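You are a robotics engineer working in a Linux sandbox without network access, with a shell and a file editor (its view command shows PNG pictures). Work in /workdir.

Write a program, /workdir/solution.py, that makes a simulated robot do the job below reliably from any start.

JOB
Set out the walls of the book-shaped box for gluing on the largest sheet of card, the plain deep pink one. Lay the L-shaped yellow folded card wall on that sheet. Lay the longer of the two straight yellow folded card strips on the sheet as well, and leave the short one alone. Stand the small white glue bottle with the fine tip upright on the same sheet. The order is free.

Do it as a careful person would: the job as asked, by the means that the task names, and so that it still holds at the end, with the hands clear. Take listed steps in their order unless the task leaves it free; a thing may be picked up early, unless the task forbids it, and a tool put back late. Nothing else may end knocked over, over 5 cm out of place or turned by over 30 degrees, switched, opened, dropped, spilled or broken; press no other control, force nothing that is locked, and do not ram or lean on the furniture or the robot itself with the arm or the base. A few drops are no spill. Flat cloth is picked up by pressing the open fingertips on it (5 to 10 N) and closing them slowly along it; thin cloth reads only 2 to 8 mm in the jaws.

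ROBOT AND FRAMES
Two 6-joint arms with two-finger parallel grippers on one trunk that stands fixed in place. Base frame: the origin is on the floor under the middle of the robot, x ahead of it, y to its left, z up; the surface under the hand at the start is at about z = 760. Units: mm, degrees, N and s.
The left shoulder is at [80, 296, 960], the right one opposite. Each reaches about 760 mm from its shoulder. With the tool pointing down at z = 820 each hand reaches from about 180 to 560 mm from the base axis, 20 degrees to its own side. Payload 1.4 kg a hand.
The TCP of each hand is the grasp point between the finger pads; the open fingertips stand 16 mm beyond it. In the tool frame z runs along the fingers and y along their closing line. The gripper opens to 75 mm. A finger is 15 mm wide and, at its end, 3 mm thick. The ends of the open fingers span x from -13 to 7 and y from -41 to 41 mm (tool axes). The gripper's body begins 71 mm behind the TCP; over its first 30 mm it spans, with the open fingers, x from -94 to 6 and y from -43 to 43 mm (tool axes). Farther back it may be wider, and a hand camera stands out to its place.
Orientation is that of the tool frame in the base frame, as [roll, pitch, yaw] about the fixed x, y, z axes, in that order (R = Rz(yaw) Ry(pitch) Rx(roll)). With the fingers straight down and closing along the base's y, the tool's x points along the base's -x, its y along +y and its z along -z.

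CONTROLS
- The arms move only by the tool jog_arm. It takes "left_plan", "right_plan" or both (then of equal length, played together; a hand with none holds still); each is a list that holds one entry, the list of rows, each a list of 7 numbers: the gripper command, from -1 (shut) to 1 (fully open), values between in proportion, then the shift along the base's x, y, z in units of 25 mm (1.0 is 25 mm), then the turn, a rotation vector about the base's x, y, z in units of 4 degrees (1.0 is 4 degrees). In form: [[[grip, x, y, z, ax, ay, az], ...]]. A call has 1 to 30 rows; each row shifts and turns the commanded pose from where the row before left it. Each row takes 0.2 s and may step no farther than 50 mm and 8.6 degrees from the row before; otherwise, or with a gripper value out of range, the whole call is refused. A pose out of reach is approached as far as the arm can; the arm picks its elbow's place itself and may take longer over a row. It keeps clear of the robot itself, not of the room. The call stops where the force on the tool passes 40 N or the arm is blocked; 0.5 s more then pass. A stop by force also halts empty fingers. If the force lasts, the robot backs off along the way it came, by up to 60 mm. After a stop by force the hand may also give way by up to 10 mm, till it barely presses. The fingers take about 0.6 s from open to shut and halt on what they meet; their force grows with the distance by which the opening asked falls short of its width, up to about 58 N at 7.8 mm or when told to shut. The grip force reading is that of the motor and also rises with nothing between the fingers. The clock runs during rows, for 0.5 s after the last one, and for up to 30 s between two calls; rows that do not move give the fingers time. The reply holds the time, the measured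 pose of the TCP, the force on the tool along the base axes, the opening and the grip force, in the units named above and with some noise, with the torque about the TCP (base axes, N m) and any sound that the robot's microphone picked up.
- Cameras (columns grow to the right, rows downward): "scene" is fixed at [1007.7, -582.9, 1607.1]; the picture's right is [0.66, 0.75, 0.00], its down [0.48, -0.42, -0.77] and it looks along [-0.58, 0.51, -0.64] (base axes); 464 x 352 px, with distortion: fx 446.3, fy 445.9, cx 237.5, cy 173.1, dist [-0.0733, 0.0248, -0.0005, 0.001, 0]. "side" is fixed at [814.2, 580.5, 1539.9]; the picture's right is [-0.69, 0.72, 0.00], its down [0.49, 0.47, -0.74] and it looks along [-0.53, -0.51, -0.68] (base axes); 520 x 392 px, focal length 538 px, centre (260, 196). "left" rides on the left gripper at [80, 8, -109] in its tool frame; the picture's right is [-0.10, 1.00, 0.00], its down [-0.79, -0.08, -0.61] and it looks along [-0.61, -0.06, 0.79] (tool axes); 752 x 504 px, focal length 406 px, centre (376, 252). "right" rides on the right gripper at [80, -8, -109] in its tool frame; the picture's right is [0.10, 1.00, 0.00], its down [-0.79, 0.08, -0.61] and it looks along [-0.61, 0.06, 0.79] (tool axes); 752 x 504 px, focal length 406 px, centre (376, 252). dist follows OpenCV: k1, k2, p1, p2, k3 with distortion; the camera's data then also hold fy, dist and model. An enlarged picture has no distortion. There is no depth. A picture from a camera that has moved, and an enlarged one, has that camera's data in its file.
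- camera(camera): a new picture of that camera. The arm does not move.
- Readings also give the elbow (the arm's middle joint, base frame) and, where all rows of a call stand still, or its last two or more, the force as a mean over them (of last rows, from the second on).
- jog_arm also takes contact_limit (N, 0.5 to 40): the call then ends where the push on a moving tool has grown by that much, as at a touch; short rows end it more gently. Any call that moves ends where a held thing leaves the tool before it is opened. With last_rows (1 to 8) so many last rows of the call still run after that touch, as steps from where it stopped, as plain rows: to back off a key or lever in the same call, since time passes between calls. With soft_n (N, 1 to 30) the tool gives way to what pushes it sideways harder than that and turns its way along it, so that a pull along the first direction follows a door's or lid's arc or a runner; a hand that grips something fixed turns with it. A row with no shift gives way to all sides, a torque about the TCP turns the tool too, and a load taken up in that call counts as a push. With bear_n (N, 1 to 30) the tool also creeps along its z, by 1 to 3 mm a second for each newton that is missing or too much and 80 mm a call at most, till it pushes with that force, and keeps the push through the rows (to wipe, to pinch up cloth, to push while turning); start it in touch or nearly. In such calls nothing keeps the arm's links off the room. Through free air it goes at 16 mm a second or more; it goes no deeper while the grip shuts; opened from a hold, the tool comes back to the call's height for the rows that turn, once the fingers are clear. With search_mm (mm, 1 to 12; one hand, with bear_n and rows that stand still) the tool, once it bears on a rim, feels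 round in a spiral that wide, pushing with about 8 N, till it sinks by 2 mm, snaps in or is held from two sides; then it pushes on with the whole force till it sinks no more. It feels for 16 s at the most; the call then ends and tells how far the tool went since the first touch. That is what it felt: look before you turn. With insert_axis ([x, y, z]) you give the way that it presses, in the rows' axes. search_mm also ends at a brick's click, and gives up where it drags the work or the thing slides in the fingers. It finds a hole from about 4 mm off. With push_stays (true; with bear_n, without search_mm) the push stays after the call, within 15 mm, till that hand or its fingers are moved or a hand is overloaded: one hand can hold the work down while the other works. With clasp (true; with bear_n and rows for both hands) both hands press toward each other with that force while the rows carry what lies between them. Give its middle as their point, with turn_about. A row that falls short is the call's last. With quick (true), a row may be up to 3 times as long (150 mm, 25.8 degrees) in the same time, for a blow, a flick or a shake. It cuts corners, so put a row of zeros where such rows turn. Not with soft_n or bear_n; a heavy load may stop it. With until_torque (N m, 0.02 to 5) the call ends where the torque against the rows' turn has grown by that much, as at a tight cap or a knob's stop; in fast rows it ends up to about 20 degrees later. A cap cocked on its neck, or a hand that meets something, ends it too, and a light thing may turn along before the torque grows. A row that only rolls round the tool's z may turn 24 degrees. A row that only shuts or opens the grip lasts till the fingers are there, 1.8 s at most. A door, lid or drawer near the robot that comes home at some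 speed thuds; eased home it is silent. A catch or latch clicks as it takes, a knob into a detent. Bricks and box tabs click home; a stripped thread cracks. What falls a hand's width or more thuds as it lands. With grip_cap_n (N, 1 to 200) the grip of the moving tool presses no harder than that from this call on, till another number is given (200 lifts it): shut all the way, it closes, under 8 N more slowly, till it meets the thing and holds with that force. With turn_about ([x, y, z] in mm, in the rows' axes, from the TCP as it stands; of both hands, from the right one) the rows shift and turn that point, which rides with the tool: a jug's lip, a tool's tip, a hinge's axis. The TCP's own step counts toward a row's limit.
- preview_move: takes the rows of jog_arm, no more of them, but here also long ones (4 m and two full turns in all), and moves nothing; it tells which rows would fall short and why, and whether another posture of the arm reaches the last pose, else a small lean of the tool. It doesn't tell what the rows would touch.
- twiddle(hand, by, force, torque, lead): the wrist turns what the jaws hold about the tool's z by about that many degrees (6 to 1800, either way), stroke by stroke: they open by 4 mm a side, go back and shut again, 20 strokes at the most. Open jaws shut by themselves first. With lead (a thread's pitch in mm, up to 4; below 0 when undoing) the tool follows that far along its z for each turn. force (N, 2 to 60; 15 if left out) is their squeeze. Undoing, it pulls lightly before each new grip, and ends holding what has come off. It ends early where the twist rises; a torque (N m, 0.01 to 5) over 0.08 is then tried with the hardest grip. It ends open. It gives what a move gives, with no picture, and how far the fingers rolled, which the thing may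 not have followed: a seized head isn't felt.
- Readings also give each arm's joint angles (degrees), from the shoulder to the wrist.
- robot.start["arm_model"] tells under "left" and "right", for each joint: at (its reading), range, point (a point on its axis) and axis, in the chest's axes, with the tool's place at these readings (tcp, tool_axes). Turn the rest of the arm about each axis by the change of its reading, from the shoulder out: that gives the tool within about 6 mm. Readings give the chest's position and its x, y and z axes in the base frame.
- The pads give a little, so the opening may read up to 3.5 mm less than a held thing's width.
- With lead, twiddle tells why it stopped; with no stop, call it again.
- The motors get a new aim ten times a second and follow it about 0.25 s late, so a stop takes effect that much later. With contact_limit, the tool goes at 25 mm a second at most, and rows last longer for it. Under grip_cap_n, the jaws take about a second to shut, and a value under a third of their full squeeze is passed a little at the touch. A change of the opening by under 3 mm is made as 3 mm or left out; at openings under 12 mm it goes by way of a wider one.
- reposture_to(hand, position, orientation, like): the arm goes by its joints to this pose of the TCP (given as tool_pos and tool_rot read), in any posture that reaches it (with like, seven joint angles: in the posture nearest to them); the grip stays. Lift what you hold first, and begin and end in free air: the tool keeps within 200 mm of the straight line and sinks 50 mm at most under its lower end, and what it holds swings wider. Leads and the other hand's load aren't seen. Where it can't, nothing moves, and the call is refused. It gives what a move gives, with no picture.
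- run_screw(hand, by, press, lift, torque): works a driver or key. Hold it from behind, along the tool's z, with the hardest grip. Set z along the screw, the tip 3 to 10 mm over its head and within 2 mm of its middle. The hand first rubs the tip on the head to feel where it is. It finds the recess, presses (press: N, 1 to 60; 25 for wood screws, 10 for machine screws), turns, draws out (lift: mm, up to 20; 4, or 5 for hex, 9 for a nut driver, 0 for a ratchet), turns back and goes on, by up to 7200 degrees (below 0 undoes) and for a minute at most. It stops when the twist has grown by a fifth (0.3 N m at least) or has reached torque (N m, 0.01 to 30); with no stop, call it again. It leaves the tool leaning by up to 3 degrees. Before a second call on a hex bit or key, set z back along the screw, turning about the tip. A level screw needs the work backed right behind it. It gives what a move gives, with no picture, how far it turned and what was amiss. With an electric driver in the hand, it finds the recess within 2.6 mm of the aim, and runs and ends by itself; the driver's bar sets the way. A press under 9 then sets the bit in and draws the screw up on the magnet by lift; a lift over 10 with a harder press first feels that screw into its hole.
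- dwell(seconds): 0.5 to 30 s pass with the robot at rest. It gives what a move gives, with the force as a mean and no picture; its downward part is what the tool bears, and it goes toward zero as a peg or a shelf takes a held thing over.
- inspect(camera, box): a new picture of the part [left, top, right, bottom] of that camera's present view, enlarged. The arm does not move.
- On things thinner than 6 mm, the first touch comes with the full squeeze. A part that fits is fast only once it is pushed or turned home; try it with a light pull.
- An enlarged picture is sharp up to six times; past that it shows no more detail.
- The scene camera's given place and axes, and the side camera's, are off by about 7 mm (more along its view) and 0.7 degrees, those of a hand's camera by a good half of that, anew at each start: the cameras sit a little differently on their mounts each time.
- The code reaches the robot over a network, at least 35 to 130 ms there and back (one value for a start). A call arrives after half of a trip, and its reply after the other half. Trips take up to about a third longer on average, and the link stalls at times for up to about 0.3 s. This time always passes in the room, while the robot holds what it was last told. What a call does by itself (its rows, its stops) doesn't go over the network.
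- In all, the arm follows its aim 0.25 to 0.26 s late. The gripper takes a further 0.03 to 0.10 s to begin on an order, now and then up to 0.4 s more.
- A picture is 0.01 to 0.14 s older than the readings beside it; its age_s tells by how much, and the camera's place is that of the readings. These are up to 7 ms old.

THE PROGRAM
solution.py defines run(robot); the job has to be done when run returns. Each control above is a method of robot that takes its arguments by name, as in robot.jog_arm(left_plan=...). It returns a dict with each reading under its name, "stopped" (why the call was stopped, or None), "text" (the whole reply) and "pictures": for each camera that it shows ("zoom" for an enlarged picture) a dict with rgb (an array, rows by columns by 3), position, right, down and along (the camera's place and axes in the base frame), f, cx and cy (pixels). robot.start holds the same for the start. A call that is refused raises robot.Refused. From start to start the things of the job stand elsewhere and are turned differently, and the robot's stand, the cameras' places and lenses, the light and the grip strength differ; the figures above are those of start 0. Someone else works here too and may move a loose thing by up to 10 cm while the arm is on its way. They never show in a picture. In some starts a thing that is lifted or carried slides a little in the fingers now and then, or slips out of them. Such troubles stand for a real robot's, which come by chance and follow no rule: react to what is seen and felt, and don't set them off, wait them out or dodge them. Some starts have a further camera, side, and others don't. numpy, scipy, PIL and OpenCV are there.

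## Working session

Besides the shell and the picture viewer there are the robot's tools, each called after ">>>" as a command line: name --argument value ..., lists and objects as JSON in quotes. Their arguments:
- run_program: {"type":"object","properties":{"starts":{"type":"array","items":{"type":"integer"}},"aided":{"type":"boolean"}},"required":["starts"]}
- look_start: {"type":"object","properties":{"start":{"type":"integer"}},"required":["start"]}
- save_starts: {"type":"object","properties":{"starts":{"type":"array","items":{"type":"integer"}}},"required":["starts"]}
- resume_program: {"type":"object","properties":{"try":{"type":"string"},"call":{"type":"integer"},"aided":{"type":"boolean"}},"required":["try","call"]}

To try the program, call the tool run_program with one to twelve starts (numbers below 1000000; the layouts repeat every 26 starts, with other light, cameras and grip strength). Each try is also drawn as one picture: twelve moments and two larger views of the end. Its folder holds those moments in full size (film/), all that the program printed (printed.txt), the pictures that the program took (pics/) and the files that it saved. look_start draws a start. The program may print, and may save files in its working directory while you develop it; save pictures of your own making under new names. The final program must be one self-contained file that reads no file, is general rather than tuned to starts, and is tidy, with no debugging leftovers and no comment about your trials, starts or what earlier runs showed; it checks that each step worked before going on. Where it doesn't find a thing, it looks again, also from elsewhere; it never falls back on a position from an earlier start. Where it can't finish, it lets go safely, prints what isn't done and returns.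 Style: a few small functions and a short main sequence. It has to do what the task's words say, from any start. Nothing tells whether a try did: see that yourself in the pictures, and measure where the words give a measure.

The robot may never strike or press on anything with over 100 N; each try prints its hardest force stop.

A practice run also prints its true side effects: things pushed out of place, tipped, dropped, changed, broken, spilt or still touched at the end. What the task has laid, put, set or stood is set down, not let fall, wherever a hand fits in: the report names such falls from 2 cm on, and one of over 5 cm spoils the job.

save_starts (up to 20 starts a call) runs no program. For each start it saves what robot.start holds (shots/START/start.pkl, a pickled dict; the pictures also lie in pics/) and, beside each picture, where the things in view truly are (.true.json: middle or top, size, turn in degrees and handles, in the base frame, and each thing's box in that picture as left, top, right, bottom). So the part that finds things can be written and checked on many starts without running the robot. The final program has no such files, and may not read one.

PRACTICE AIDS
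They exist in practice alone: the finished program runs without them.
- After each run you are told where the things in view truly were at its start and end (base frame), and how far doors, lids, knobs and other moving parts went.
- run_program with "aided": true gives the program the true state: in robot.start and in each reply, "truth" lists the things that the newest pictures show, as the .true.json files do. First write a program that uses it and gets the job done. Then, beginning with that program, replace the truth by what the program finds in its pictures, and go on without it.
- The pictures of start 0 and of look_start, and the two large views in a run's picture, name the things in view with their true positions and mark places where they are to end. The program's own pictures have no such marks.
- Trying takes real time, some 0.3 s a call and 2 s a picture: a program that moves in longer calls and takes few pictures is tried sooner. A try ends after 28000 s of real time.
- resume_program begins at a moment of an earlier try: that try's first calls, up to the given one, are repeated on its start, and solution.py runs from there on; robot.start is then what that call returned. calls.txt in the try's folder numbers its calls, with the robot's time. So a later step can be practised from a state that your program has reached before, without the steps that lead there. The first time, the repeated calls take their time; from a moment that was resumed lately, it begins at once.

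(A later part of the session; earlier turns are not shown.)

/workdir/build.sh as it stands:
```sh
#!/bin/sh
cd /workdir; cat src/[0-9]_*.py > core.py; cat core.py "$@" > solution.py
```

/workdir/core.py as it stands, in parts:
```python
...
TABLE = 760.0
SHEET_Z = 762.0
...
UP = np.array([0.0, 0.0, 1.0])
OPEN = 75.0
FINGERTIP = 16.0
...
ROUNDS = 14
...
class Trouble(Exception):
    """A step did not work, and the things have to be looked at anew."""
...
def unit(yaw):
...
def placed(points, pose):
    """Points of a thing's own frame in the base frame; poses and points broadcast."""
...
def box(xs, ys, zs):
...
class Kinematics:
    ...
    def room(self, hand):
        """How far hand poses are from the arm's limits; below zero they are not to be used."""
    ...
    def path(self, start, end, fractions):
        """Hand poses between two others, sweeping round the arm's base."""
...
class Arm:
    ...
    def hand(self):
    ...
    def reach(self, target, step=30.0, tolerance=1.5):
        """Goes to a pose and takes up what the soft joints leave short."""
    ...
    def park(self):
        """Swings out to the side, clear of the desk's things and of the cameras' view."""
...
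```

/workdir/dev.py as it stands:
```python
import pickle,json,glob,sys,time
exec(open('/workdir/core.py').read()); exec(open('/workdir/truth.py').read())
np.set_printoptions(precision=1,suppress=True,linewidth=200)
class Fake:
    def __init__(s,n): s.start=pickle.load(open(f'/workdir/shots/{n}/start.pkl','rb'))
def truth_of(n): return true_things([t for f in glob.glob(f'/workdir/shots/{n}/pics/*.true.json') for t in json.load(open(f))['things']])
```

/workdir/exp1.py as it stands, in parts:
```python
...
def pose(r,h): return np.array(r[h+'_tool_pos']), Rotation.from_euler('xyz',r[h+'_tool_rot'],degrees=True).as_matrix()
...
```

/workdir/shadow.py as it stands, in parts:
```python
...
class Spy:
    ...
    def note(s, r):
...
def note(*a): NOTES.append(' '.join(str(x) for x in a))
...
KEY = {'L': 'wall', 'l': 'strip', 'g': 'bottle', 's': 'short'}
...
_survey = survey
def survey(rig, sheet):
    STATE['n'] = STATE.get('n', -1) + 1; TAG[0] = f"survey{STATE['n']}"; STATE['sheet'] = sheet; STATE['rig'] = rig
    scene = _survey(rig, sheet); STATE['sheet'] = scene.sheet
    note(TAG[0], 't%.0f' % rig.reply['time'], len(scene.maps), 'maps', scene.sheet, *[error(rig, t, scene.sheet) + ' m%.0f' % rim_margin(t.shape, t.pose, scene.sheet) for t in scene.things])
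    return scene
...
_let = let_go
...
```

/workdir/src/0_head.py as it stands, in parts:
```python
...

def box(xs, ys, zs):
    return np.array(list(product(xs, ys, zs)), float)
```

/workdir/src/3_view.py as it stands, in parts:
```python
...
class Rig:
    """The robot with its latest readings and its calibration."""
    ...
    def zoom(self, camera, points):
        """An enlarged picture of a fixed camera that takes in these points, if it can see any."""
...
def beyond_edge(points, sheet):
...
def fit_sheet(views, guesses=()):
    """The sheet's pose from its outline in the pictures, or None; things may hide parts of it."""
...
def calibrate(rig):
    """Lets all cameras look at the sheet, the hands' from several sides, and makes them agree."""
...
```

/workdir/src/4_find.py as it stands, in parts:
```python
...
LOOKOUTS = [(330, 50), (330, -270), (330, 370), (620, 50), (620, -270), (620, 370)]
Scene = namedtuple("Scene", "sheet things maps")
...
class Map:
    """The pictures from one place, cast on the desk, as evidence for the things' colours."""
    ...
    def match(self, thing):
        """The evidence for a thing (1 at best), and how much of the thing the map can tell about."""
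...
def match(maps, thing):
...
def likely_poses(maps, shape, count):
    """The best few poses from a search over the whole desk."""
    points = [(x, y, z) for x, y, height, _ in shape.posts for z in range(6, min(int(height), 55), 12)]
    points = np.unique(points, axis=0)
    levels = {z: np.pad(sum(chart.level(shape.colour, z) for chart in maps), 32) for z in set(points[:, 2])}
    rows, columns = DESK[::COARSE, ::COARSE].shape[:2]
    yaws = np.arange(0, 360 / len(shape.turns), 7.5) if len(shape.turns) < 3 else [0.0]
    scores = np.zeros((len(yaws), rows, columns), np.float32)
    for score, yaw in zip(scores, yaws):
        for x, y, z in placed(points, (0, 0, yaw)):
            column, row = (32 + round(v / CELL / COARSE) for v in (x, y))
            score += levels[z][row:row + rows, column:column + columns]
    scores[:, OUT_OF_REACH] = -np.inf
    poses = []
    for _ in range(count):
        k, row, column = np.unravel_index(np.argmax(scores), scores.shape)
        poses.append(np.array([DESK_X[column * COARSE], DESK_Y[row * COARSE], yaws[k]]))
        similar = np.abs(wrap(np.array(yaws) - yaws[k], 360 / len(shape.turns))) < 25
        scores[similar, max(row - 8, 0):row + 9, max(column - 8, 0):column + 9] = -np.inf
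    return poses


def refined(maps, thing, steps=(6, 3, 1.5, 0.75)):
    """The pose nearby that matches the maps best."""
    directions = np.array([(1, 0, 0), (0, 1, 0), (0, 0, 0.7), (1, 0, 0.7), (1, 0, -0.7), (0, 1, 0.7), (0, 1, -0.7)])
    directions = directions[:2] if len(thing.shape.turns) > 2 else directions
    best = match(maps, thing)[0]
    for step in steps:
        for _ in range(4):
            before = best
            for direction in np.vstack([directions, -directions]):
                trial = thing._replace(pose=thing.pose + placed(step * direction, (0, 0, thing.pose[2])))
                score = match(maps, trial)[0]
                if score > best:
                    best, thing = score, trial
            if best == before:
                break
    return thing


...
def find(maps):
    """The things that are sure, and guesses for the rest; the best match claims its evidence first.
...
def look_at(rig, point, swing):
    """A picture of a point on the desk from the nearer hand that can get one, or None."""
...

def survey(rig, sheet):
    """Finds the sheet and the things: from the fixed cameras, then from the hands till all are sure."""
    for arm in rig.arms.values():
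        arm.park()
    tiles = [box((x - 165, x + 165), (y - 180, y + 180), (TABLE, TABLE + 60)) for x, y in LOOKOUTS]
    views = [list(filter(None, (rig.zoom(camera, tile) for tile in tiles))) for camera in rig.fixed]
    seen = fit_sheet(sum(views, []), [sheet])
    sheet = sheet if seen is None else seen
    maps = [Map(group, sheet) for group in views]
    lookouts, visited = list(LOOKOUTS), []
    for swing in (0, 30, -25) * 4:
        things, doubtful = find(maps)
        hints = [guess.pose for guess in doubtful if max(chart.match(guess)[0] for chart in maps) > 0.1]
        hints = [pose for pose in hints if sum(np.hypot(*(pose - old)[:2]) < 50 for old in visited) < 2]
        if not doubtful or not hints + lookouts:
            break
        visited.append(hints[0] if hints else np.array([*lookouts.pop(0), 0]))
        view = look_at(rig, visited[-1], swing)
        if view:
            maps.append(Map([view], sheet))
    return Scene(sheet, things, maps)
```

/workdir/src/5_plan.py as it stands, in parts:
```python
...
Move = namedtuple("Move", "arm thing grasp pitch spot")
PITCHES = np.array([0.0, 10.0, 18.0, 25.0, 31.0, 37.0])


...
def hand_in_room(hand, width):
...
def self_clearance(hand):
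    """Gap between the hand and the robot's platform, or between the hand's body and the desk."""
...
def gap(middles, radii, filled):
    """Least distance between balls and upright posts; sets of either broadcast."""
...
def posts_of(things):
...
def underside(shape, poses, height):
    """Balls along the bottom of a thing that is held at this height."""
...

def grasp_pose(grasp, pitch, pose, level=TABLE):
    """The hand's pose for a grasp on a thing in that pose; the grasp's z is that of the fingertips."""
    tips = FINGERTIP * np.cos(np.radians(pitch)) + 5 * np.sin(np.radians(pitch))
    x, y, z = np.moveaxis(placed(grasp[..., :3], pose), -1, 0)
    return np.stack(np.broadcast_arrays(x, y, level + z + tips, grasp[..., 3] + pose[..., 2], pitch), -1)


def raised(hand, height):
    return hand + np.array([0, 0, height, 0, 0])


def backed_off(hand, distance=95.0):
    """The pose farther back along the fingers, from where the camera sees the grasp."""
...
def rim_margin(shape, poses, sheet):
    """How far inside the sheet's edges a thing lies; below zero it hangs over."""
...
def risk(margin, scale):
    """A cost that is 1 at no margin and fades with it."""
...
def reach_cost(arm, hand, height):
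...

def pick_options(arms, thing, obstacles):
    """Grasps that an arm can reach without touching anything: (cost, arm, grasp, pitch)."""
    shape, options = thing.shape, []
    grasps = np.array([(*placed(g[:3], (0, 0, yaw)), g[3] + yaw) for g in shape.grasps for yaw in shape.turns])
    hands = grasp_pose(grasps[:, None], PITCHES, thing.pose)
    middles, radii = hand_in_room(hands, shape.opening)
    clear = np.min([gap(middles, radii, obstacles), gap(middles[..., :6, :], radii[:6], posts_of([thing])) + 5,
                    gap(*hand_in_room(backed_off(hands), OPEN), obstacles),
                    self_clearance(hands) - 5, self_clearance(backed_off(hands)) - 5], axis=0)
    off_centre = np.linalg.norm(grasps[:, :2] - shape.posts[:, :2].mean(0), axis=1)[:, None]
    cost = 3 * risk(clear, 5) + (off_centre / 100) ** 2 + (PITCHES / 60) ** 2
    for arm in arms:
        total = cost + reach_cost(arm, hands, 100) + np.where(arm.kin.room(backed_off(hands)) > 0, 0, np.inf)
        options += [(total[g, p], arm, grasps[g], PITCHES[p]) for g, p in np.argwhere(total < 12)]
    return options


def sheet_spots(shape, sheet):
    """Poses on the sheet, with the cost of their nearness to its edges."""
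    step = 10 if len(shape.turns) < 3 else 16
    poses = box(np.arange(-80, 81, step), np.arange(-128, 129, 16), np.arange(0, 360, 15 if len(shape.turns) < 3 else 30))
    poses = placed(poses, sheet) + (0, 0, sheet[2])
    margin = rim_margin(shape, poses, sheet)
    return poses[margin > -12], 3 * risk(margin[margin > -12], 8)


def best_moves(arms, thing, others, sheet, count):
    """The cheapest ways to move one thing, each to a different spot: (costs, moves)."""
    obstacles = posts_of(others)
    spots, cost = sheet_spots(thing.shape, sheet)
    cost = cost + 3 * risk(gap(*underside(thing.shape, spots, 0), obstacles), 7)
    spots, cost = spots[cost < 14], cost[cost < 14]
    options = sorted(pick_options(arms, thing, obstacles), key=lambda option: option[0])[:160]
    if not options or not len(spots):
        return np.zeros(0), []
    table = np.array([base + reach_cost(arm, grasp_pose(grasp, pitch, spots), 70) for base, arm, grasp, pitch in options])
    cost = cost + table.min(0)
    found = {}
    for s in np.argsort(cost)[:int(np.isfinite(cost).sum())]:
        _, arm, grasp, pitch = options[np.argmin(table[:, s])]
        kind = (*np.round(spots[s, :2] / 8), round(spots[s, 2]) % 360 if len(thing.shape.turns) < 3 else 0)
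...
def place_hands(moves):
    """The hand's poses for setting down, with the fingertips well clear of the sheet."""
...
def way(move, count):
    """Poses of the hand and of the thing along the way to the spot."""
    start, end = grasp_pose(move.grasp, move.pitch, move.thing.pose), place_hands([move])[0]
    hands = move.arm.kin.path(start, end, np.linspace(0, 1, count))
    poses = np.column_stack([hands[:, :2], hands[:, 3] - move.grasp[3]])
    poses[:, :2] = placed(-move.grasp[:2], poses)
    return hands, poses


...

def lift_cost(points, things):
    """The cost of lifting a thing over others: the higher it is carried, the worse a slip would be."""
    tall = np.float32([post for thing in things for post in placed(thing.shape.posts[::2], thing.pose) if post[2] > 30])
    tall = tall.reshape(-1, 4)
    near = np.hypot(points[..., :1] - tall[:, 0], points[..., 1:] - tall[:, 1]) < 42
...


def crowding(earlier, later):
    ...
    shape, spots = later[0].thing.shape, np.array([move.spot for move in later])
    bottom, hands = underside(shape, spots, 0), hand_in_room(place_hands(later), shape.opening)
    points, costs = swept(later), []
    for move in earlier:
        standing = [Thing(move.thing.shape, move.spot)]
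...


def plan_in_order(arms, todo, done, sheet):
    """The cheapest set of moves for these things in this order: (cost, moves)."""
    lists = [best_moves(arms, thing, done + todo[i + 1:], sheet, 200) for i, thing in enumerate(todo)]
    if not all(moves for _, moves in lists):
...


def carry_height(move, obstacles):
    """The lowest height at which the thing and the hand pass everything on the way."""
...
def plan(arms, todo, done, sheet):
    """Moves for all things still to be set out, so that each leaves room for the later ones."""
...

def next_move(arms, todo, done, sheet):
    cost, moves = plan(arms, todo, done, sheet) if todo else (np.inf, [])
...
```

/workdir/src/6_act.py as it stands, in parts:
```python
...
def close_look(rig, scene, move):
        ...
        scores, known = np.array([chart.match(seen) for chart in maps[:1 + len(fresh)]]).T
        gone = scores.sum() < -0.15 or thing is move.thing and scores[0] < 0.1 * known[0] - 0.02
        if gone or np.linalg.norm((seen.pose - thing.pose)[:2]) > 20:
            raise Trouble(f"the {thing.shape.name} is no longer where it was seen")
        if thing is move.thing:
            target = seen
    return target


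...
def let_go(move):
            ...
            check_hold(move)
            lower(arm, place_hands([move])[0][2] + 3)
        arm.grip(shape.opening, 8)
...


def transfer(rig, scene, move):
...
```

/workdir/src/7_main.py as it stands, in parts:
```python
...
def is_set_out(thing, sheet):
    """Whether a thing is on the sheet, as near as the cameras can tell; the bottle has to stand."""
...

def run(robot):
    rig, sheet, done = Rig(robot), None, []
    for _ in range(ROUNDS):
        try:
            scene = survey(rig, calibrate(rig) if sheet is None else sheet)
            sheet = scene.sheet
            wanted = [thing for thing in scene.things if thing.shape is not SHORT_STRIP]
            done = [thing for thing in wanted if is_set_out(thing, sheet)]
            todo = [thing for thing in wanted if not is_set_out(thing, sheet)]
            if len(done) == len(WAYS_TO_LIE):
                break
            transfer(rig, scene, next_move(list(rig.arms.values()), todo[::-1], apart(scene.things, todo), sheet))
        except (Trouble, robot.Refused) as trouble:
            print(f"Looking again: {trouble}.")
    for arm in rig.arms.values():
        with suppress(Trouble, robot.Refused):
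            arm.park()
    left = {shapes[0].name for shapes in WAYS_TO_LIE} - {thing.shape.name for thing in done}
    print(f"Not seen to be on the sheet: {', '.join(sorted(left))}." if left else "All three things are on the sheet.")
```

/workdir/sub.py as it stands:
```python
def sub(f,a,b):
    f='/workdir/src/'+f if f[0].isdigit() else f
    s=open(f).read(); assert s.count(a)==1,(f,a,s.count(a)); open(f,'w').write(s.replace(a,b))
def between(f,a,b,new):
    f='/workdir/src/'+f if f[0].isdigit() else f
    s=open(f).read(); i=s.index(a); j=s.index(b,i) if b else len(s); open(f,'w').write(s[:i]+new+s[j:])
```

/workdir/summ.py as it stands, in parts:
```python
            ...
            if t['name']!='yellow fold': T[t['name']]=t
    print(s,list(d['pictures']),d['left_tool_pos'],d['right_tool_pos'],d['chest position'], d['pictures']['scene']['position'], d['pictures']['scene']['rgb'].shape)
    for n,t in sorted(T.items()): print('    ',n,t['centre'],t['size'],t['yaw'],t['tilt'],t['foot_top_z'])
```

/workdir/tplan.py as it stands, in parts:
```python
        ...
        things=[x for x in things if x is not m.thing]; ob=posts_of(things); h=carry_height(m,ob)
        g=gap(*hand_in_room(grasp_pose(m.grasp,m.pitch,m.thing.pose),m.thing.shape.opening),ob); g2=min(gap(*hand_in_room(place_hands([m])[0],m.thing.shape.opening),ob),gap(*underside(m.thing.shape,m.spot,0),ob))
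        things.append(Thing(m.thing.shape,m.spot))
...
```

```bash
cd /workdir && cat > src/1_shapes.py <<'E'
# ---------------------------------------------------------------- the things

Shape = namedtuple("Shape", [
    "name", "colour",
    "parts",    # convex pieces that make the outline
    "shaded",   # how many of the first parts may be too shaded to show their colour
    "posts",    # upright cylinders (x, y, height, radius) that fill the thing
    "turns",    # yaws under which it looks the same
    "grasps",   # (x, y, z, heading) of the fingertips
    "pitches",  # leans of the hand for a grasp
    "opening",  # of the jaws before and after the grasp
    "held",     # least and most width in the jaws
    "squeeze",  # grip force
    "release",  # how much higher and more pitched the hand lets go than it took hold
])
Thing = namedtuple("Thing", "shape pose")
PITCHES = np.array([0.0, 10.0, 18.0, 25.0, 31.0, 37.0])


def apart(things, left_out):
    names = [thing.shape.name for thing in left_out]
    return [thing for thing in things if thing.shape.name not in names]


def row_of(start, end, count):
    return np.linspace(np.array(start, float), np.array(end, float), count)


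def wall_shape():
    """The pleated L, whose two legs rise from the corner to their ends."""
    parts = [np.vstack([box((-64, -53), [89], (0, 18)), box((-64, -53), [-89], (0, 51))]),
             np.vstack([box([-64], (78, 89), (0, 18)), box([64], (78, 89), (0, 47))])]
    posts = np.vstack([row_of((-58, 83, 21, 9), (-58, -84, 56, 9), 12), row_of((-43, 83, 25, 9), (59, 83, 50, 9), 8)])
    grasps = [(-58.5, y, 4, heading) for y in (45, 25, 5, -15) for heading in (90, -90)]
    grasps += [(x, 83.5, 4, heading) for x in (-20, 0) for heading in (0, 180)]
    return Shape("L-shaped wall", "card", parts, 0, posts, [0], np.array(grasps), PITCHES,
                 opening=40, held=(6, 20), squeeze=6, release=(2, 0))


def strip_shape(lean):
    """The pleated strip, lying flat or leaning on something by one of its long sides."""
    section = placed(box((-17, 17), (-6, 6)), (0, 0, lean))
    section[:, 1] -= section[:, 1].min()
    body = np.array([(x, y, z) for x in (-85, 85) for y, z in section])
    posts = np.vstack([row_of((-80, y, z, 8), (80, y, z, 8), 12) for y, z in ((-11, 13), (11, body[:, 2].max() + 1))])
    grasps = box(range(-60, 61, 15), [0], [2.5], [0, 180] if lean else [0])
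    return Shape("long strip", "card", [body], 0, posts, [0] if lean else [0, 180], grasps, PITCHES,
                 opening=62, held=(0.4, 26), squeeze=6, release=(3.5, 0))


def short_strip_shape():
    posts = np.vstack([row_of((-48, y, 12, 11), (48, y, 12, 11), 6) for y in (-19, 0, 19)])
    return STRIP._replace(name="short strip", parts=[box((-56, 56), (-28, 28), (0, 9))], posts=posts)


def bottle_shape():
    profile = [[(12, 0), (13, 2), (13, 30)], [(13, 30), (13, 40), (12, 45), (8, 49)],
               [(8, 48), (8, 59)], [(4, 59), (2, 71)]]
    parts = [np.vstack([unit(np.arange(0, 360, 22.5)) * radius + z * UP for radius, z in piece]) for piece in profile]
    posts = np.array([(0, 0, 47, 14), (0, 0, 61, 9), (0, 0, 83, 4)], float)
    return Shape("glue bottle", "white", parts, 1, posts, range(0, 360, 15), box([0], [0], [17], [0]), PITCHES,
                 opening=56, held=(20, 31), squeeze=10, release=(0, 0))


def fallen_bottle_shape():
    """The bottle on its side, with its tip along x."""
    parts = [part[:, ::-1] + (-25, 0, 13) for part in BOTTLE.parts]
    posts = np.vstack([row_of((-14, 0, 27, 14), (12, 0, 27, 14), 3), row_of((28, 0, 22, 9), (54, 0, 15, 4), 3)])
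    return BOTTLE._replace(parts=parts, shaded=0, posts=posts, turns=[0], grasps=box([0], [0], [3], [0, 180]))


WALL, STRIP, LEANING_STRIP, BOTTLE = wall_shape(), strip_shape(0), strip_shape(52), bottle_shape()
SHORT_STRIP, FALLEN_BOTTLE = short_strip_shape(), fallen_bottle_shape()
RISING_BOTTLE = FALLEN_BOTTLE._replace(grasps=box([0], [0], [3], [180]), pitches=np.array([44.0]), release=(6, -85))
WAYS_TO_LIE = [[WALL], [STRIP, LEANING_STRIP], [BOTTLE, FALLEN_BOTTLE]]


E
python - <<'E'
from sub import *
sub('5_plan.py','''PITCHES = np.array([0.0, 10.0, 18.0, 25.0, 31.0, 37.0])
''','')
between('5_plan.py','def grasp_pose','def raised','''def grasp_pose(grasp, pitch, pose):
    """The hand's pose for a grasp on a thing that lies on the desk."""
    tips = FINGERTIP * np.cos(np.radians(pitch)) + 5 * np.sin(np.radians(pitch))
    x, y, z = np.moveaxis(placed(grasp[..., :3], pose), -1, 0)
    return np.stack(np.broadcast_arrays(x, y, TABLE + z + tips, grasp[..., 3] + pose[..., 2], pitch), -1)


def release_pose(move):
    """The hand's pose for setting the thing down on its spot."""
    higher, pitched = move.thing.shape.release
    return grasp_pose(move.grasp, move.pitch, move.spot) + (0, 0, SHEET_Z - TABLE + higher, 0, pitched)


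''')
between('5_plan.py','def pick_options','def lift_cost','''def pick_options(arms, thing, obstacles):
    """Grasps that an arm can reach without touching anything: (cost, move without a spot)."""
    shape, options = thing.shape, []
    grasps = np.array([(*placed(g[:3], (0, 0, yaw)), g[3] + yaw) for g in shape.grasps for yaw in shape.turns])
    hands = grasp_pose(grasps[:, None], shape.pitches, thing.pose)
    middles, radii = hand_in_room(hands, shape.opening)
    clear = np.min([gap(middles, radii, obstacles), gap(middles[..., :6, :], radii[:6], posts_of([thing])) + 5,
                    gap(*hand_in_room(backed_off(hands), OPEN), obstacles),
                    self_clearance(hands) - 5, self_clearance(backed_off(hands)) - 5], axis=0)
    off_centre = np.linalg.norm(grasps[:, :2] - shape.posts[:, :2].mean(0), axis=1)[:, None]
    cost = 3 * risk(clear, 5) + (off_centre / 100) ** 2 + (shape.pitches / 60) ** 2
    for arm in arms:
        total = cost + reach_cost(arm, hands, 100) + np.where(arm.kin.room(backed_off(hands)) > 0, 0, np.inf)
        options += [(total[g, p], Move(arm, thing, grasps[g], shape.pitches[p], None)) for g, p in np.argwhere(total < 12)]
    return sorted(options, key=first)[:160]


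def sheet_spots(shape, sheet):
    """Poses on the sheet, with the cost of their nearness to its edges."""
    step, swing = (16, 30) if is_round(shape) else (10, 15)
    poses = placed(box(range(-80, 81, step), range(-128, 129, 16), range(0, 360, swing)), sheet) + (0, 0, sheet[2])
    margin = rim_margin(shape, poses, sheet)
    return poses[margin > -12], 3 * risk(margin[margin > -12], 8)


def best_moves(arms, thing, others, spots, cost):
    """The cheapest ways to move one thing, each to a different one of the spots: (costs, moves)."""
    obstacles, found = posts_of(others), {}
    cost = cost + 3 * risk(gap(*underside(thing.shape, spots, 0), obstacles), 7)
    spots, cost = spots[cost < 14], cost[cost < 14]
    options = pick_options(arms, thing, obstacles)
    table = np.array([base + reach_cost(move.arm, release_pose(move._replace(spot=spots)), 70) for base, move in options])
    cost = cost + table.min(0, initial=np.inf)
    for s in np.argsort(cost)[:np.isfinite(cost).sum()]:
        move = options[np.argmin(table[:, s])][1]._replace(spot=spots[s])
        place = tuple(spots[s, :2 if is_round(thing.shape) else 3].round())
        if len(found) < 200 and place not in found and move.arm.kin.room(raised(way(move, 9)[0], 30)).min() > -6:
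            found[place] = cost[s], move
    if not found:
        return np.zeros(0), []
    cost, moves = zip(*found.values())
    hands = np.array([release_pose(move) for move in moves])
    clear = np.minimum(gap(*hand_in_room(hands, thing.shape.opening), obstacles), self_clearance(hands))
    return cost + 3 * risk(clear, 7) + lift_cost(swept(moves), others), moves


def way(move, count):
    """Poses of the hand and of the thing along the way to the spot."""
    start = grasp_pose(move.grasp, move.pitch, move.thing.pose)
    hands = move.arm.kin.path(start, release_pose(move), np.linspace(0, 1, count))
    poses = np.column_stack([hands[:, :2], hands[:, 3] - move.grasp[3]])
    poses[:, :2] = placed(-move.grasp[:2], poses)
    return hands, poses


def swept(moves):
    """For each move, some points that the thing passes over."""
    points = moves[0].thing.shape.posts[::-2, :2]
    return np.float32([placed(points, way(move, 14)[1][:, None]).reshape(-1, 2) for move in moves])


''')
sub('5_plan.py','''    bottom, hands = underside(shape, spots, 0), hand_in_room(place_hands(later), shape.opening)
    points, costs = swept(later), []
''','''    hands = hand_in_room(np.array([release_pose(move) for move in later]), shape.opening)
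    bottom, points, costs = underside(shape, spots, 0), swept(later), []
''')
sub('5_plan.py','best_moves(arms, thing, done + todo[i + 1:], sheet, 200) for i, thing in enumerate(todo)]','best_moves(arms, thing, done + todo[i + 1:], *sheet_spots(thing.shape, sheet))\n             for i, thing in enumerate(todo)]')
between('5_plan.py','def next_move',None,'''def righting(arms, bottle, others):
    """A move that stands a fallen bottle up on the desk, else one that turns its tip toward the robot."""
    for shape, yaws in ((RISING_BOTTLE, range(0, 360, 15)), (FALLEN_BOTTLE, [180])):
        spots = box(range(270, 361, 30), range(-180, 181, 30), yaws)
        costs, moves = best_moves(arms, bottle._replace(shape=shape), others, spots, 0)
        if moves and costs.min() < (5 if shape is RISING_BOTTLE else 12):
            return moves[np.argmin(costs)]
    return None


def next_move(arms, todo, scene):
    """The first move of a plan for as many of the things as can be set out."""
    fallen = [thing for thing in todo if thing.shape is FALLEN_BOTTLE]
    move = righting(arms, fallen[0], apart(scene.things, fallen)) if fallen else None
    if move:
        return move
    for count in range(len(todo), 0, -1):
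        for some in combinations(apart(todo, fallen), count):
            moves = plan(arms, some, apart(scene.things, some), scene.sheet)[1]
            if moves:
                return moves[0]
    raise Trouble("no way to go on is found")


''')
sub('1_shapes.py','''def row_of''','''def is_round(shape):
    return len(shape.turns) > 2


def row_of''')
sub('4_find.py','if len(shape.turns) < 3 else [0.0]','if not is_round(shape) else [0.0]')
sub('4_find.py','yaws = np.arange(0, 360 / len(shape.turns), 7.5) if not is_round(shape) else [0.0]','yaws = np.arange(0, 1 if is_round(shape) else 360 / len(shape.turns), 7.5)')
sub('4_find.py','np.array(yaws) - yaws[k]','yaws - yaws[k]')
sub('4_find.py','if len(thing.shape.turns) > 2 else','if is_round(thing.shape) else')
between('4_find.py','def survey',None,'''def survey(rig, sheet, suspect):
    """Finds the sheet and the things: from the fixed cameras, then from the hands till all are sure.

    A suspect point, where something went wrong, is looked at from close by in any case.
    """
    for arm in rig.arms.values():
        arm.park()
    tiles = [box((x - 165, x + 165), (y - 180, y + 180), (TABLE, TABLE + 60)) for x, y in LOOKOUTS]
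    views = [list(filter(None, (rig.zoom(camera, tile) for tile in tiles))) for camera in rig.fixed]
    seen = fit_sheet(sum(views, []), [sheet])
    sheet = sheet if seen is None else seen
    if suspect is not None:
        views += [[view] for view in [look_at(rig, suspect, 0)] if view]
    maps = [Map(group, sheet) for group in views]
    lookouts, visited = list(LOOKOUTS), []
    for swing in (0, 30, -25) * 5:
        things, doubtful = find(maps)
        hints = [guess.pose[:2] for guess in doubtful if max(chart.match(guess)[0] for chart in maps) > 0.1]
        hints = [point for point in hints if sum(np.hypot(*(point - old)) < 50 for old in visited) < 3]
        if not doubtful or not hints + lookouts:
            break
        visited.append(hints[0] if hints else lookouts.pop(0))
        view = look_at(rig, visited[-1], swing)
        if view:
            maps.append(Map([view], sheet))
    return Scene(sheet, things, maps)


''')
sub('6_act.py','place_hands([move])[0]\n','release_pose(move)\n')
sub('6_act.py','place_hands([move])[0][2]','release_pose(move)[2]')
sub('6_act.py','''        gone = scores.sum() < -0.15 or thing is move.thing and scores[0] < 0.1 * known[0] - 0.02
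''','''        wanted = thing.shape.name == move.thing.shape.name
        gone = scores.sum() < -0.15 or wanted and scores[0] < 0.1 * known[0] - 0.02
''')
sub('6_act.py','''        if thing is move.thing:
            target = seen
''','''        if wanted:
            target = move.thing._replace(pose=seen.pose)
''')
between('7_main.py','def run',None,'''def run(robot):
    rig, scene, suspect, done = Rig(robot), None, None, []
    for rounds_left in range(ROUNDS, -1, -1):
        try:
            scene = survey(rig, scene.sheet if scene else calibrate(rig), suspect)
            wanted = [thing for thing in scene.things if thing.shape is not SHORT_STRIP]
            done = [thing for thing in wanted if is_set_out(thing, scene.sheet)]
            if len(done) == len(WAYS_TO_LIE) or not rounds_left:
                break
            move = next_move(list(rig.arms.values()), apart(wanted, done)[::-1], scene)
            suspect = move.thing.pose
            transfer(rig, scene, move)
            suspect = None
        except (Trouble, robot.Refused) as trouble:
            print(f"Looking again: {trouble}.")
    for arm in rig.arms.values():
        with suppress(Trouble, robot.Refused):
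            arm.park()
    left = {shapes[0].name for shapes in WAYS_TO_LIE} - {thing.shape.name for thing in done}
    print(f"Not seen to be on the sheet: {', '.join(sorted(left))}." if left else "All three things are on the sheet.")
''')
sub('shadow.py','def survey(rig, sheet):','def survey(rig, sheet, suspect=None):')
sub('shadow.py','_survey(rig, sheet)','_survey(rig, sheet, suspect)')
sub('shadow.py','place_hands([move])[0]','release_pose(move)')
sub('tplan.py','place_hands([m])[0]','release_pose(m)')
E
./build.sh truth.py shadow.py; cat > tright.py <<'E'
exec(open('dev.py').read())
rig=Rig(Fake(0)); arms=list(rig.arms.values()); rng=np.random.default_rng(1)
for trial in range(50):
    n=rng.integers(26); T=truth_of(n); rest=[T['strip'],T['wall']]
    while True:
        f=rng.uniform(); p=T['bottle'].pose*f+T['sheet']*(1-f)+rng.normal(0,30,3); p[2]=rng.uniform(0,360); t=Thing(FALLEN_BOTTLE,p)
        if gap(*underside(t.shape,t.pose,0),posts_of(rest))>2 and p[0]>200: break
    out=f'{n} {p.round()}'; t0=time.time()
    for i in range(3):
        m=righting(arms,t,rest)
        if not m: out+=' NONE'; break
        out+=f" {'rise' if m.thing.shape is RISING_BOTTLE else 'turn'} {m.arm.side[0]} {m.spot.astype(int)} h{carry_height(m,posts_of(rest))}"
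        if m.thing.shape is RISING_BOTTLE: break
        t=Thing(FALLEN_BOTTLE,m.spot)
    print(out,'%.1f'%(time.time()-t0))
E
(OMP_NUM_THREADS=1 python tplan.py > /tmp/a.txt & OMP_NUM_THREADS=1 python tright.py >/tmp/b.txt; wait); cat /tmp/a.txt; grep -c turn /tmp/b.txt; grep -E "NONE|turn.*turn" /tmp/b.txt; head -8 /tmp/b.txt
```

```text
0Traceback (most recent call last):
  File "/workdir/tright.py", line 1, in <module>
    exec(open('dev.py').read())
    ~~~~^^^^^^^^^^^^^^^^^^^^^^^
  File "<string>", line 2, in <module>
  File "<string>", line 152, in <module>
  File "<string>", line 122, in strip_shape
TypeError: box() missing 1 required positional argument: 'zs'
Traceback (most recent call last):
  File "/workdir/tplan.py", line 1, in <module>
    exec(open('dev.py').read())
    ~~~~^^^^^^^^^^^^^^^^^^^^^^^
  File "<string>", line 2, in <module>
  File "<string>", line 152, in <module>
  File "<string>", line 122, in strip_shape
TypeError: box() missing 1 required positional argument: 'zs'
```

```bash
cd /workdir && python - <<'E'
from sub import *
sub('0_head.py','''def box(xs, ys, zs):
    return np.array(list(product(xs, ys, zs)), float)''','''def box(*values):
    """All points that have one of the given values on each axis."""
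    return np.array(list(product(*values)), float)''')
E
./build.sh truth.py shadow.py; (OMP_NUM_THREADS=1 python tplan.py > /tmp/a.txt & OMP_NUM_THREADS=1 python tright.py >/tmp/b.txt; wait); cat /tmp/a.txt; grep -c turn /tmp/b.txt; grep -E "NONE|turn.*turn" /tmp/b.txt; head -8 /tmp/b.txt
```

```text
0 1.1 2.5s gl r p25 m40 h18 g35/73 | lo l p18 m20 h18 g99/99 | L- l p10 m28 h26 g99/33
1 1.6 2.2s gl r p25 m76 h26 g38/72 | lo r p18 m20 h18 g52/37 | L- r p31 m28 h18 g99/32
2 3.1 13.2s lo r p25 m20 h18 g28/99 | gl l p37 m60 h26 g83/73 | L- l p0 m28 h18 g99/32
3 1.9 2.1s gl r p37 m40 h18 g99/74 | lo r p25 m28 h18 g99/32 | L- l p31 m16 h26 g99/55
4 1.7 2.0s gl r p25 m76 h18 g99/67 | lo r p18 m20 h18 g61/50 | L- r p37 m28 h18 g99/29
5 1.4 2.1s gl l p37 m72 h26 g17/99 | lo r p18 m20 h18 g80/99 | L- r p18 m28 h18 g99/28
6 1.3 2.2s gl r p31 m92 h18 g99/56 | lo r p18 m20 h18 g99/50 | L- l p18 m28 h18 g99/32
7 2.2 10.1s lo r p31 m20 h18 g99/73 | gl r p37 m76 h26 g99/30 | L- l p37 m28 h18 g99/29
8 1.5 2.0s gl r p31 m76 h18 g99/56 | lo r p25 m20 h18 g58/48 | L- l p31 m28 h18 g99/29
9 2.2 12.0s lo r p37 m28 h18 g64/99 | L- r p37 m28 h26 g99/23 | gl r p37 m28 h18 g99/34
10 3.6 13.1s lo r p18 m33 h18 g46/99 | gl r p0 m28 h18 g99/41 | L- l p31 m16 h26 g99/57
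11 2.7 11.2s gl l p37 m72 h26 g48/81 | lo r p37 m23 h18 g99/79 | L- l p31 m11 h18 g99/29
12 1.7 2.2s gl l p37 m92 h26 g34/21 | lo r p25 m20 h18 g33/69 | L- l p25 m28 h18 g99/32
13 1.5 2.2s gl l p31 m76 h26 g24/27 | lo r p18 m20 h18 g93/64 | L- l p18 m28 h18 g99/30
14 1.9 2.0s gl r p25 m60 h26 g19/52 | lo r p18 m20 h18 g88/49 | L- l p37 m16 h18 g99/69
15 3.9 14.3s gl r p0 m24 h50 g3/55 | lo r p25 m19 h18 g36/35 | L- r p25 m41 h50 g88/22
16 2.1 6.9s lo r p31 m34 h26 g25/99 | gl r p25 m24 h26 g77/36 | L- r p37 m28 h18 g99/30
17 1.8 2.0s gl r p31 m76 h18 g55/56 | lo r p18 m20 h18 g99/39 | L- l p31 m21 h18 g99/32
18 1.1 2.1s gl r p25 m76 h18 g89/72 | lo r p18 m20 h18 g99/37 | L- l p18 m28 h18 g99/32
19 3.7 14.1s gl r p25 m76 h50 g2/49 | lo r p18 m20 h18 g98/50 | L- l p37 m28 h18 g99/29
20 5.4 5.4s lo r p37 m23 h18 g99/99 | gl r p31 m8 h18 g99/15 | L- l p37 m11 h18 g99/13
21 1.6 2.1s gl l p37 m76 h26 g32/86 | lo r p18 m20 h18 g72/83 | L- l p18 m28 h18 g99/32
22 1.7 1.9s gl r p37 m76 h18 g81/42 | lo r p25 m20 h18 g99/50 | L- l p25 m28 h18 g99/29
23 3.3 14.3s L- r p18 m31 h42 g99/61 | gl r p0 m92 h50 g3/25 | lo r p10 m30 h18 g65/27
24 1.4 2.1s gl r p25 m92 h26 g15/69 | lo r p18 m20 h18 g99/50 | L- l p18 m28 h18 g99/32
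25 9.6 9.3s lo r p25 m47 h18 g43/99 | gl r p0 m56 h18 g99/32 | L- r p0 m16 h26 g99/25
8
12 [ 387. -145.  152.] turn r [ 360 -180  180] h18 turn r [ 360 -180  180] h18 turn r [ 360 -180  180] h18 0.2
11 [615. -46.  94.] NONE 0.0
20 [ 476. -221.   53.] NONE 0.0
21 [457. -68. 301.] NONE 0.0
25 [ 472. -162.   54.] NONE 0.0
7 [ 542. -177.    9.] NONE 0.0
12 [ 367. -121.  297.] turn r [ 360 -180  180] h18 turn r [ 360 -180  180] h18 turn r [ 360 -180  180] h18 0.1
17 [ 541. -109.   64.] NONE 0.0
7 [ 514. -189.   48.] NONE 0.0
23 [ 463. -146.  356.] NONE 0.0
13 [563. -48. 290.] NONE 0.0
16 [ 497. -109.  140.] turn r [ 360 -180  180] h26 turn r [ 360 -180  180] h18 turn r [ 360 -180  180] h18 0.2
17 [ 396. -245.  194.] turn r [360 -30 180] h26 turn r [360 -30 180] h18 turn r [360 -30 180] h18 0.1
20 [ 510. -226.   67.] NONE 0.0
17 [ 569. -129.   17.] NONE 0.0
11 [588. -64. 343.] NONE 0.0
4 [ 416. -330.    8.] NONE 0.0
23 [ 300. -244.  139.] turn r [330 -90 180] h50 turn r [330 -90 180] h18 turn r [330 -90 180] h18 0.1
3 [ 468. -131.  347.] NONE 0.0
10 [ 273. -221.  175.] NONE 0.0
11 [ 323. -109.  340.] NONE 0.0
7 [ 618. -130.  138.] NONE 0.0
15 [ 398. -232.  168.] turn r [330 -30 180] h70 turn r [330   0 180] h18 turn l [330   0 180] h18 0.1
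10 [ 350. -217.  144.] turn r [360 -30 180] h26 turn r [360 -30 180] h18 turn r [360 -30 180] h18 0.1
7 [ 585. -138.  312.] NONE 0.0
6 [ 327. -170.  130.] turn r [ 360 -180  180] h18 turn r [ 360 -180  180] h18 turn r [ 360 -180  180] h18 0.1
14 [590. -71. 131.] NONE 0.0
10 [ 509. -126.  314.] NONE 0.0
22 [583. -26.   9.] NONE 0.0
12 [466. -96.  15.] NONE 0.0
12 [ 387. -145.  152.] turn r [ 360 -180  180] h18 turn r [ 360 -180  180] h18 turn r [ 360 -180  180] h18 0.2
13 [498. -84. 270.] rise r [360   0 330] h18 0.1
1 [ 467. -185.  195.] rise r [ 270 -180  120] h18 0.1
7 [ 591. -102.  224.] rise r [270 -90 120] h26 0.2
11 [615. -46.  94.] NONE 0.0
20 [ 476. -221.   53.] NONE 0.0
14 [526. -78. 170.] rise r [270  30 135] h18 0.2
21 [457. -68. 301.] NONE 0.0
```

```bash
cd /workdir && python - <<'E'
exec(open('dev.py').read())
rig=Rig(Fake(0)); arms=list(rig.arms.values()); none=posts_of([])
for shape,nm in((RISING_BOTTLE,'rise'),(FALLEN_BOTTLE,'flat')):
  print(nm,'yaw 0..345')
  for x in (250,300,350,400,450,500,550,600):
    print(x,*[''.join(str(min(9,int(o[0][0]))) if (o:=pick_options(arms,Thing(shape,np.array([x,y,yaw],float)),none)) else '.' for yaw in range(0,360,15)) for y in (-300,-200,-100,0)])
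E
```

```text
rise yaw 0..345
250 ......5................. ...1125................. ...1125...........52.... ...1125...........5211..
300 ................1....... ....0000.........00..... ...00000.........000.... ....0000.........0000...
350 ........09.....80....... .....00009.....9000..... ....000009.....90000.... ....000009.....900000...
400 .......0001...1000...... ......00000...10000..... ....0000000...000000.... ....0000000...0000000...
450 .......00000000000...... ........00000000000..... .....000000000000000.... .....000000000000000....
500 .......00000000000...... ........00000000000..... ......10000000000001.... .....100000000000001....
550 .......00000000000...... ........00000000001..... ........10000000000..... .......00000000000......
600 ........000000000....... .........000000001...... ..........00000001...... ........100000001.......
flat yaw 0..345
250 ....22522.......22522... ...522422......522422... ..2522433.....2522433... ...5224225.....5224225..
300 000000000000000000000000 000000000000000000000000 000000000000000000000000 000000000000000000000000
350 000000000000000000000000 000000000000000000000000 000000000000000000000000 000000000000000000000000
400 000000000000000000000000 000000000000000000000000 000000000000000000000000 000000000000000000000000
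450 000000000000000000000000 000000000000000000000000 000000000000000000000000 000000000000000000000000
500 000000000000000000000000 000000000000000000000000 000000000000000000000000 000000000000000000000000
550 000000.00000000000.00000 0000000.00000000000.0000 0000000..0000000000..000 000000.00000000000.00000
600 00000...000000000...0000 00000....00000000....000 00000......000000......0 ........................
```

```bash
cd /workdir && python - <<'E'
from sub import *
between('5_plan.py','def righting','def next_move','''def righting(arms, bottle, others):
    """A move that stands a fallen bottle up on the desk, else one that lays it so that this can be done."""
    spots, obstacles = box(range(270, 361, 30), range(-180, 181, 45), range(0, 360, 15)), posts_of(others)
    costs, moves = best_moves(arms, Thing(RISING_BOTTLE, bottle.pose), others, spots, 0)
    if not moves or costs.min() > 6:
        onward = np.array([[min(map(first, pick_options(arms, Thing(RISING_BOTTLE, spot + (0, 0, error)), obstacles)),
                                default=np.inf) for error in (-8, 8)] for spot in spots])
        costs, moves = best_moves(arms, bottle, others, spots, onward.max(1))
    return moves[np.argmin(costs)] if moves else None


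''')
E
./build.sh truth.py shadow.py; python tright.py >/tmp/b.txt;  grep -c turn /tmp/b.txt; grep -E "NONE|turn.*turn" /tmp/b.txt; head -12 /tmp/b.txt
```

```text
24
11 [615. -46.  94.] NONE 2.0
13 [563. -48. 290.] NONE 2.0
10 [ 273. -221.  175.] NONE 2.0
7 [ 618. -130.  138.] NONE 2.0
7 [ 585. -138.  312.] NONE 2.0
14 [590. -71. 131.] NONE 2.0
12 [ 387. -145.  152.] turn r [ 360 -135  270] h18 rise r [ 300 -180  105] h18 2.3
13 [498. -84. 270.] rise r [360   0 330] h18 0.1
1 [ 467. -185.  195.] rise r [ 270 -180  120] h18 0.1
7 [ 591. -102.  224.] rise r [270 -90 120] h26 0.1
11 [615. -46.  94.] NONE 2.0
20 [ 476. -221.   53.] turn r [ 300 -135   90] h18 rise l [270  90 240] h18 2.2
14 [526. -78. 170.] rise r [270  45 135] h18 0.1
21 [457. -68. 301.] turn l [ 360 -180  270] h26 rise r [ 270 -180  120] h18 2.2
25 [ 472. -162.   54.] turn r [360 -45  75] h18 rise l [360 180  45] h60 2.1
7 [ 542. -177.    9.] turn r [300   0  75] h26 rise l [270  90 240] h18 2.2
12 [ 367. -121.  297.] turn r [ 360 -135  270] h18 rise r [ 300 -180  105] h18 2.1
17 [ 541. -109.   64.] turn r [330 -45  90] h18 rise l [270 -45 225] h18 2.1
```

```bash
cd /workdir && cat > trouble.py <<'E'


# practice only: staged troubles
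STAGE = {}
def stage(rig):
    if not STAGE:
        rng = STAGE['rng'] = np.random.default_rng(int(abs(sum(rig.robot.start['left_contact_force']) * 1e4 + rig.robot.start['left_tool_pos'][0] * 10)))
        STAGE['moved'] = rng.choice(MOVED); STAGE['slip'] = rng.choice(SLIP); note('STAGE moved', STAGE['moved'], 'slip', STAGE['slip'])
    return STAGE['rng']
_pick, _put = pick, put
def pick(rig, scene, move):
    rng = stage(rig); k = KEY[move.thing.shape.name[0]]
    if STAGE['moved'] == k:
        STAGE['moved'] = None; others = apart(scene.things, [move.thing]); thing = move.thing
        spots = np.array([thing.pose + unit(rng.uniform(0, 360)) * rng.uniform(25, 100) + (0, 0, rng.uniform(-25, 25)) for _ in range(300)])
        cost = rng.uniform(0, 3, 300) + 20 * (placed(np.vstack(thing.shape.parts), spots[:, None])[..., 0].min(1) < 195)
        if k == 'bottle': cost += 6 * ~((spots[:, 0] > scene.sheet[0] - 112) & (beyond_edge(spots, scene.sheet) > 16))
        costs, moves = best_moves(list(rig.arms.values()), thing, others, spots, cost); m = moves[np.argmin(costs)]
        _put(_pick(rig, scene, m), posts_of(others)); _let(m); m.arm.park(); note('  STAGED move', k, thing.pose, m.spot)
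    return _pick(rig, scene, move)
def put(move, obstacles):
    k = KEY[move.thing.shape.name[0]]; rng = STAGE['rng']; arm = move.arm
    if STAGE['slip'] != k: return _put(move, obstacles)
    STAGE['slip'] = None; h = max(carry_height(move, obstacles), 30); arm.reach(raised(arm.hand(), h), 10.0, 4)
    f = rng.uniform(0.1, 1.0); mid = arm.kin.path(arm.hand(), raised(release_pose(move), h), np.array([f]))[0]
    arm.move(mid, 18.0)
    if k == 'bottle':
        mid = mid + (0, 0, 0, 0, 32 if mid[4] < 15 else -32); arm.move(mid, 18.0)
    arm.rig.reply = arm.rig.robot.jog_arm(**{arm.side + '_plan': [[[0.6, 0, 0, 0, 0, 0, 0]] * 4]}); note('  STAGED slip', k, mid)
    raise Trouble('staged slip')
E
cat > t_a.py <<'E'
MOVED, SLIP = ['bottle'], ['bottle']
E
./build.sh truth.py shadow.py trouble.py t_a.py
```

```text
(no output)
```

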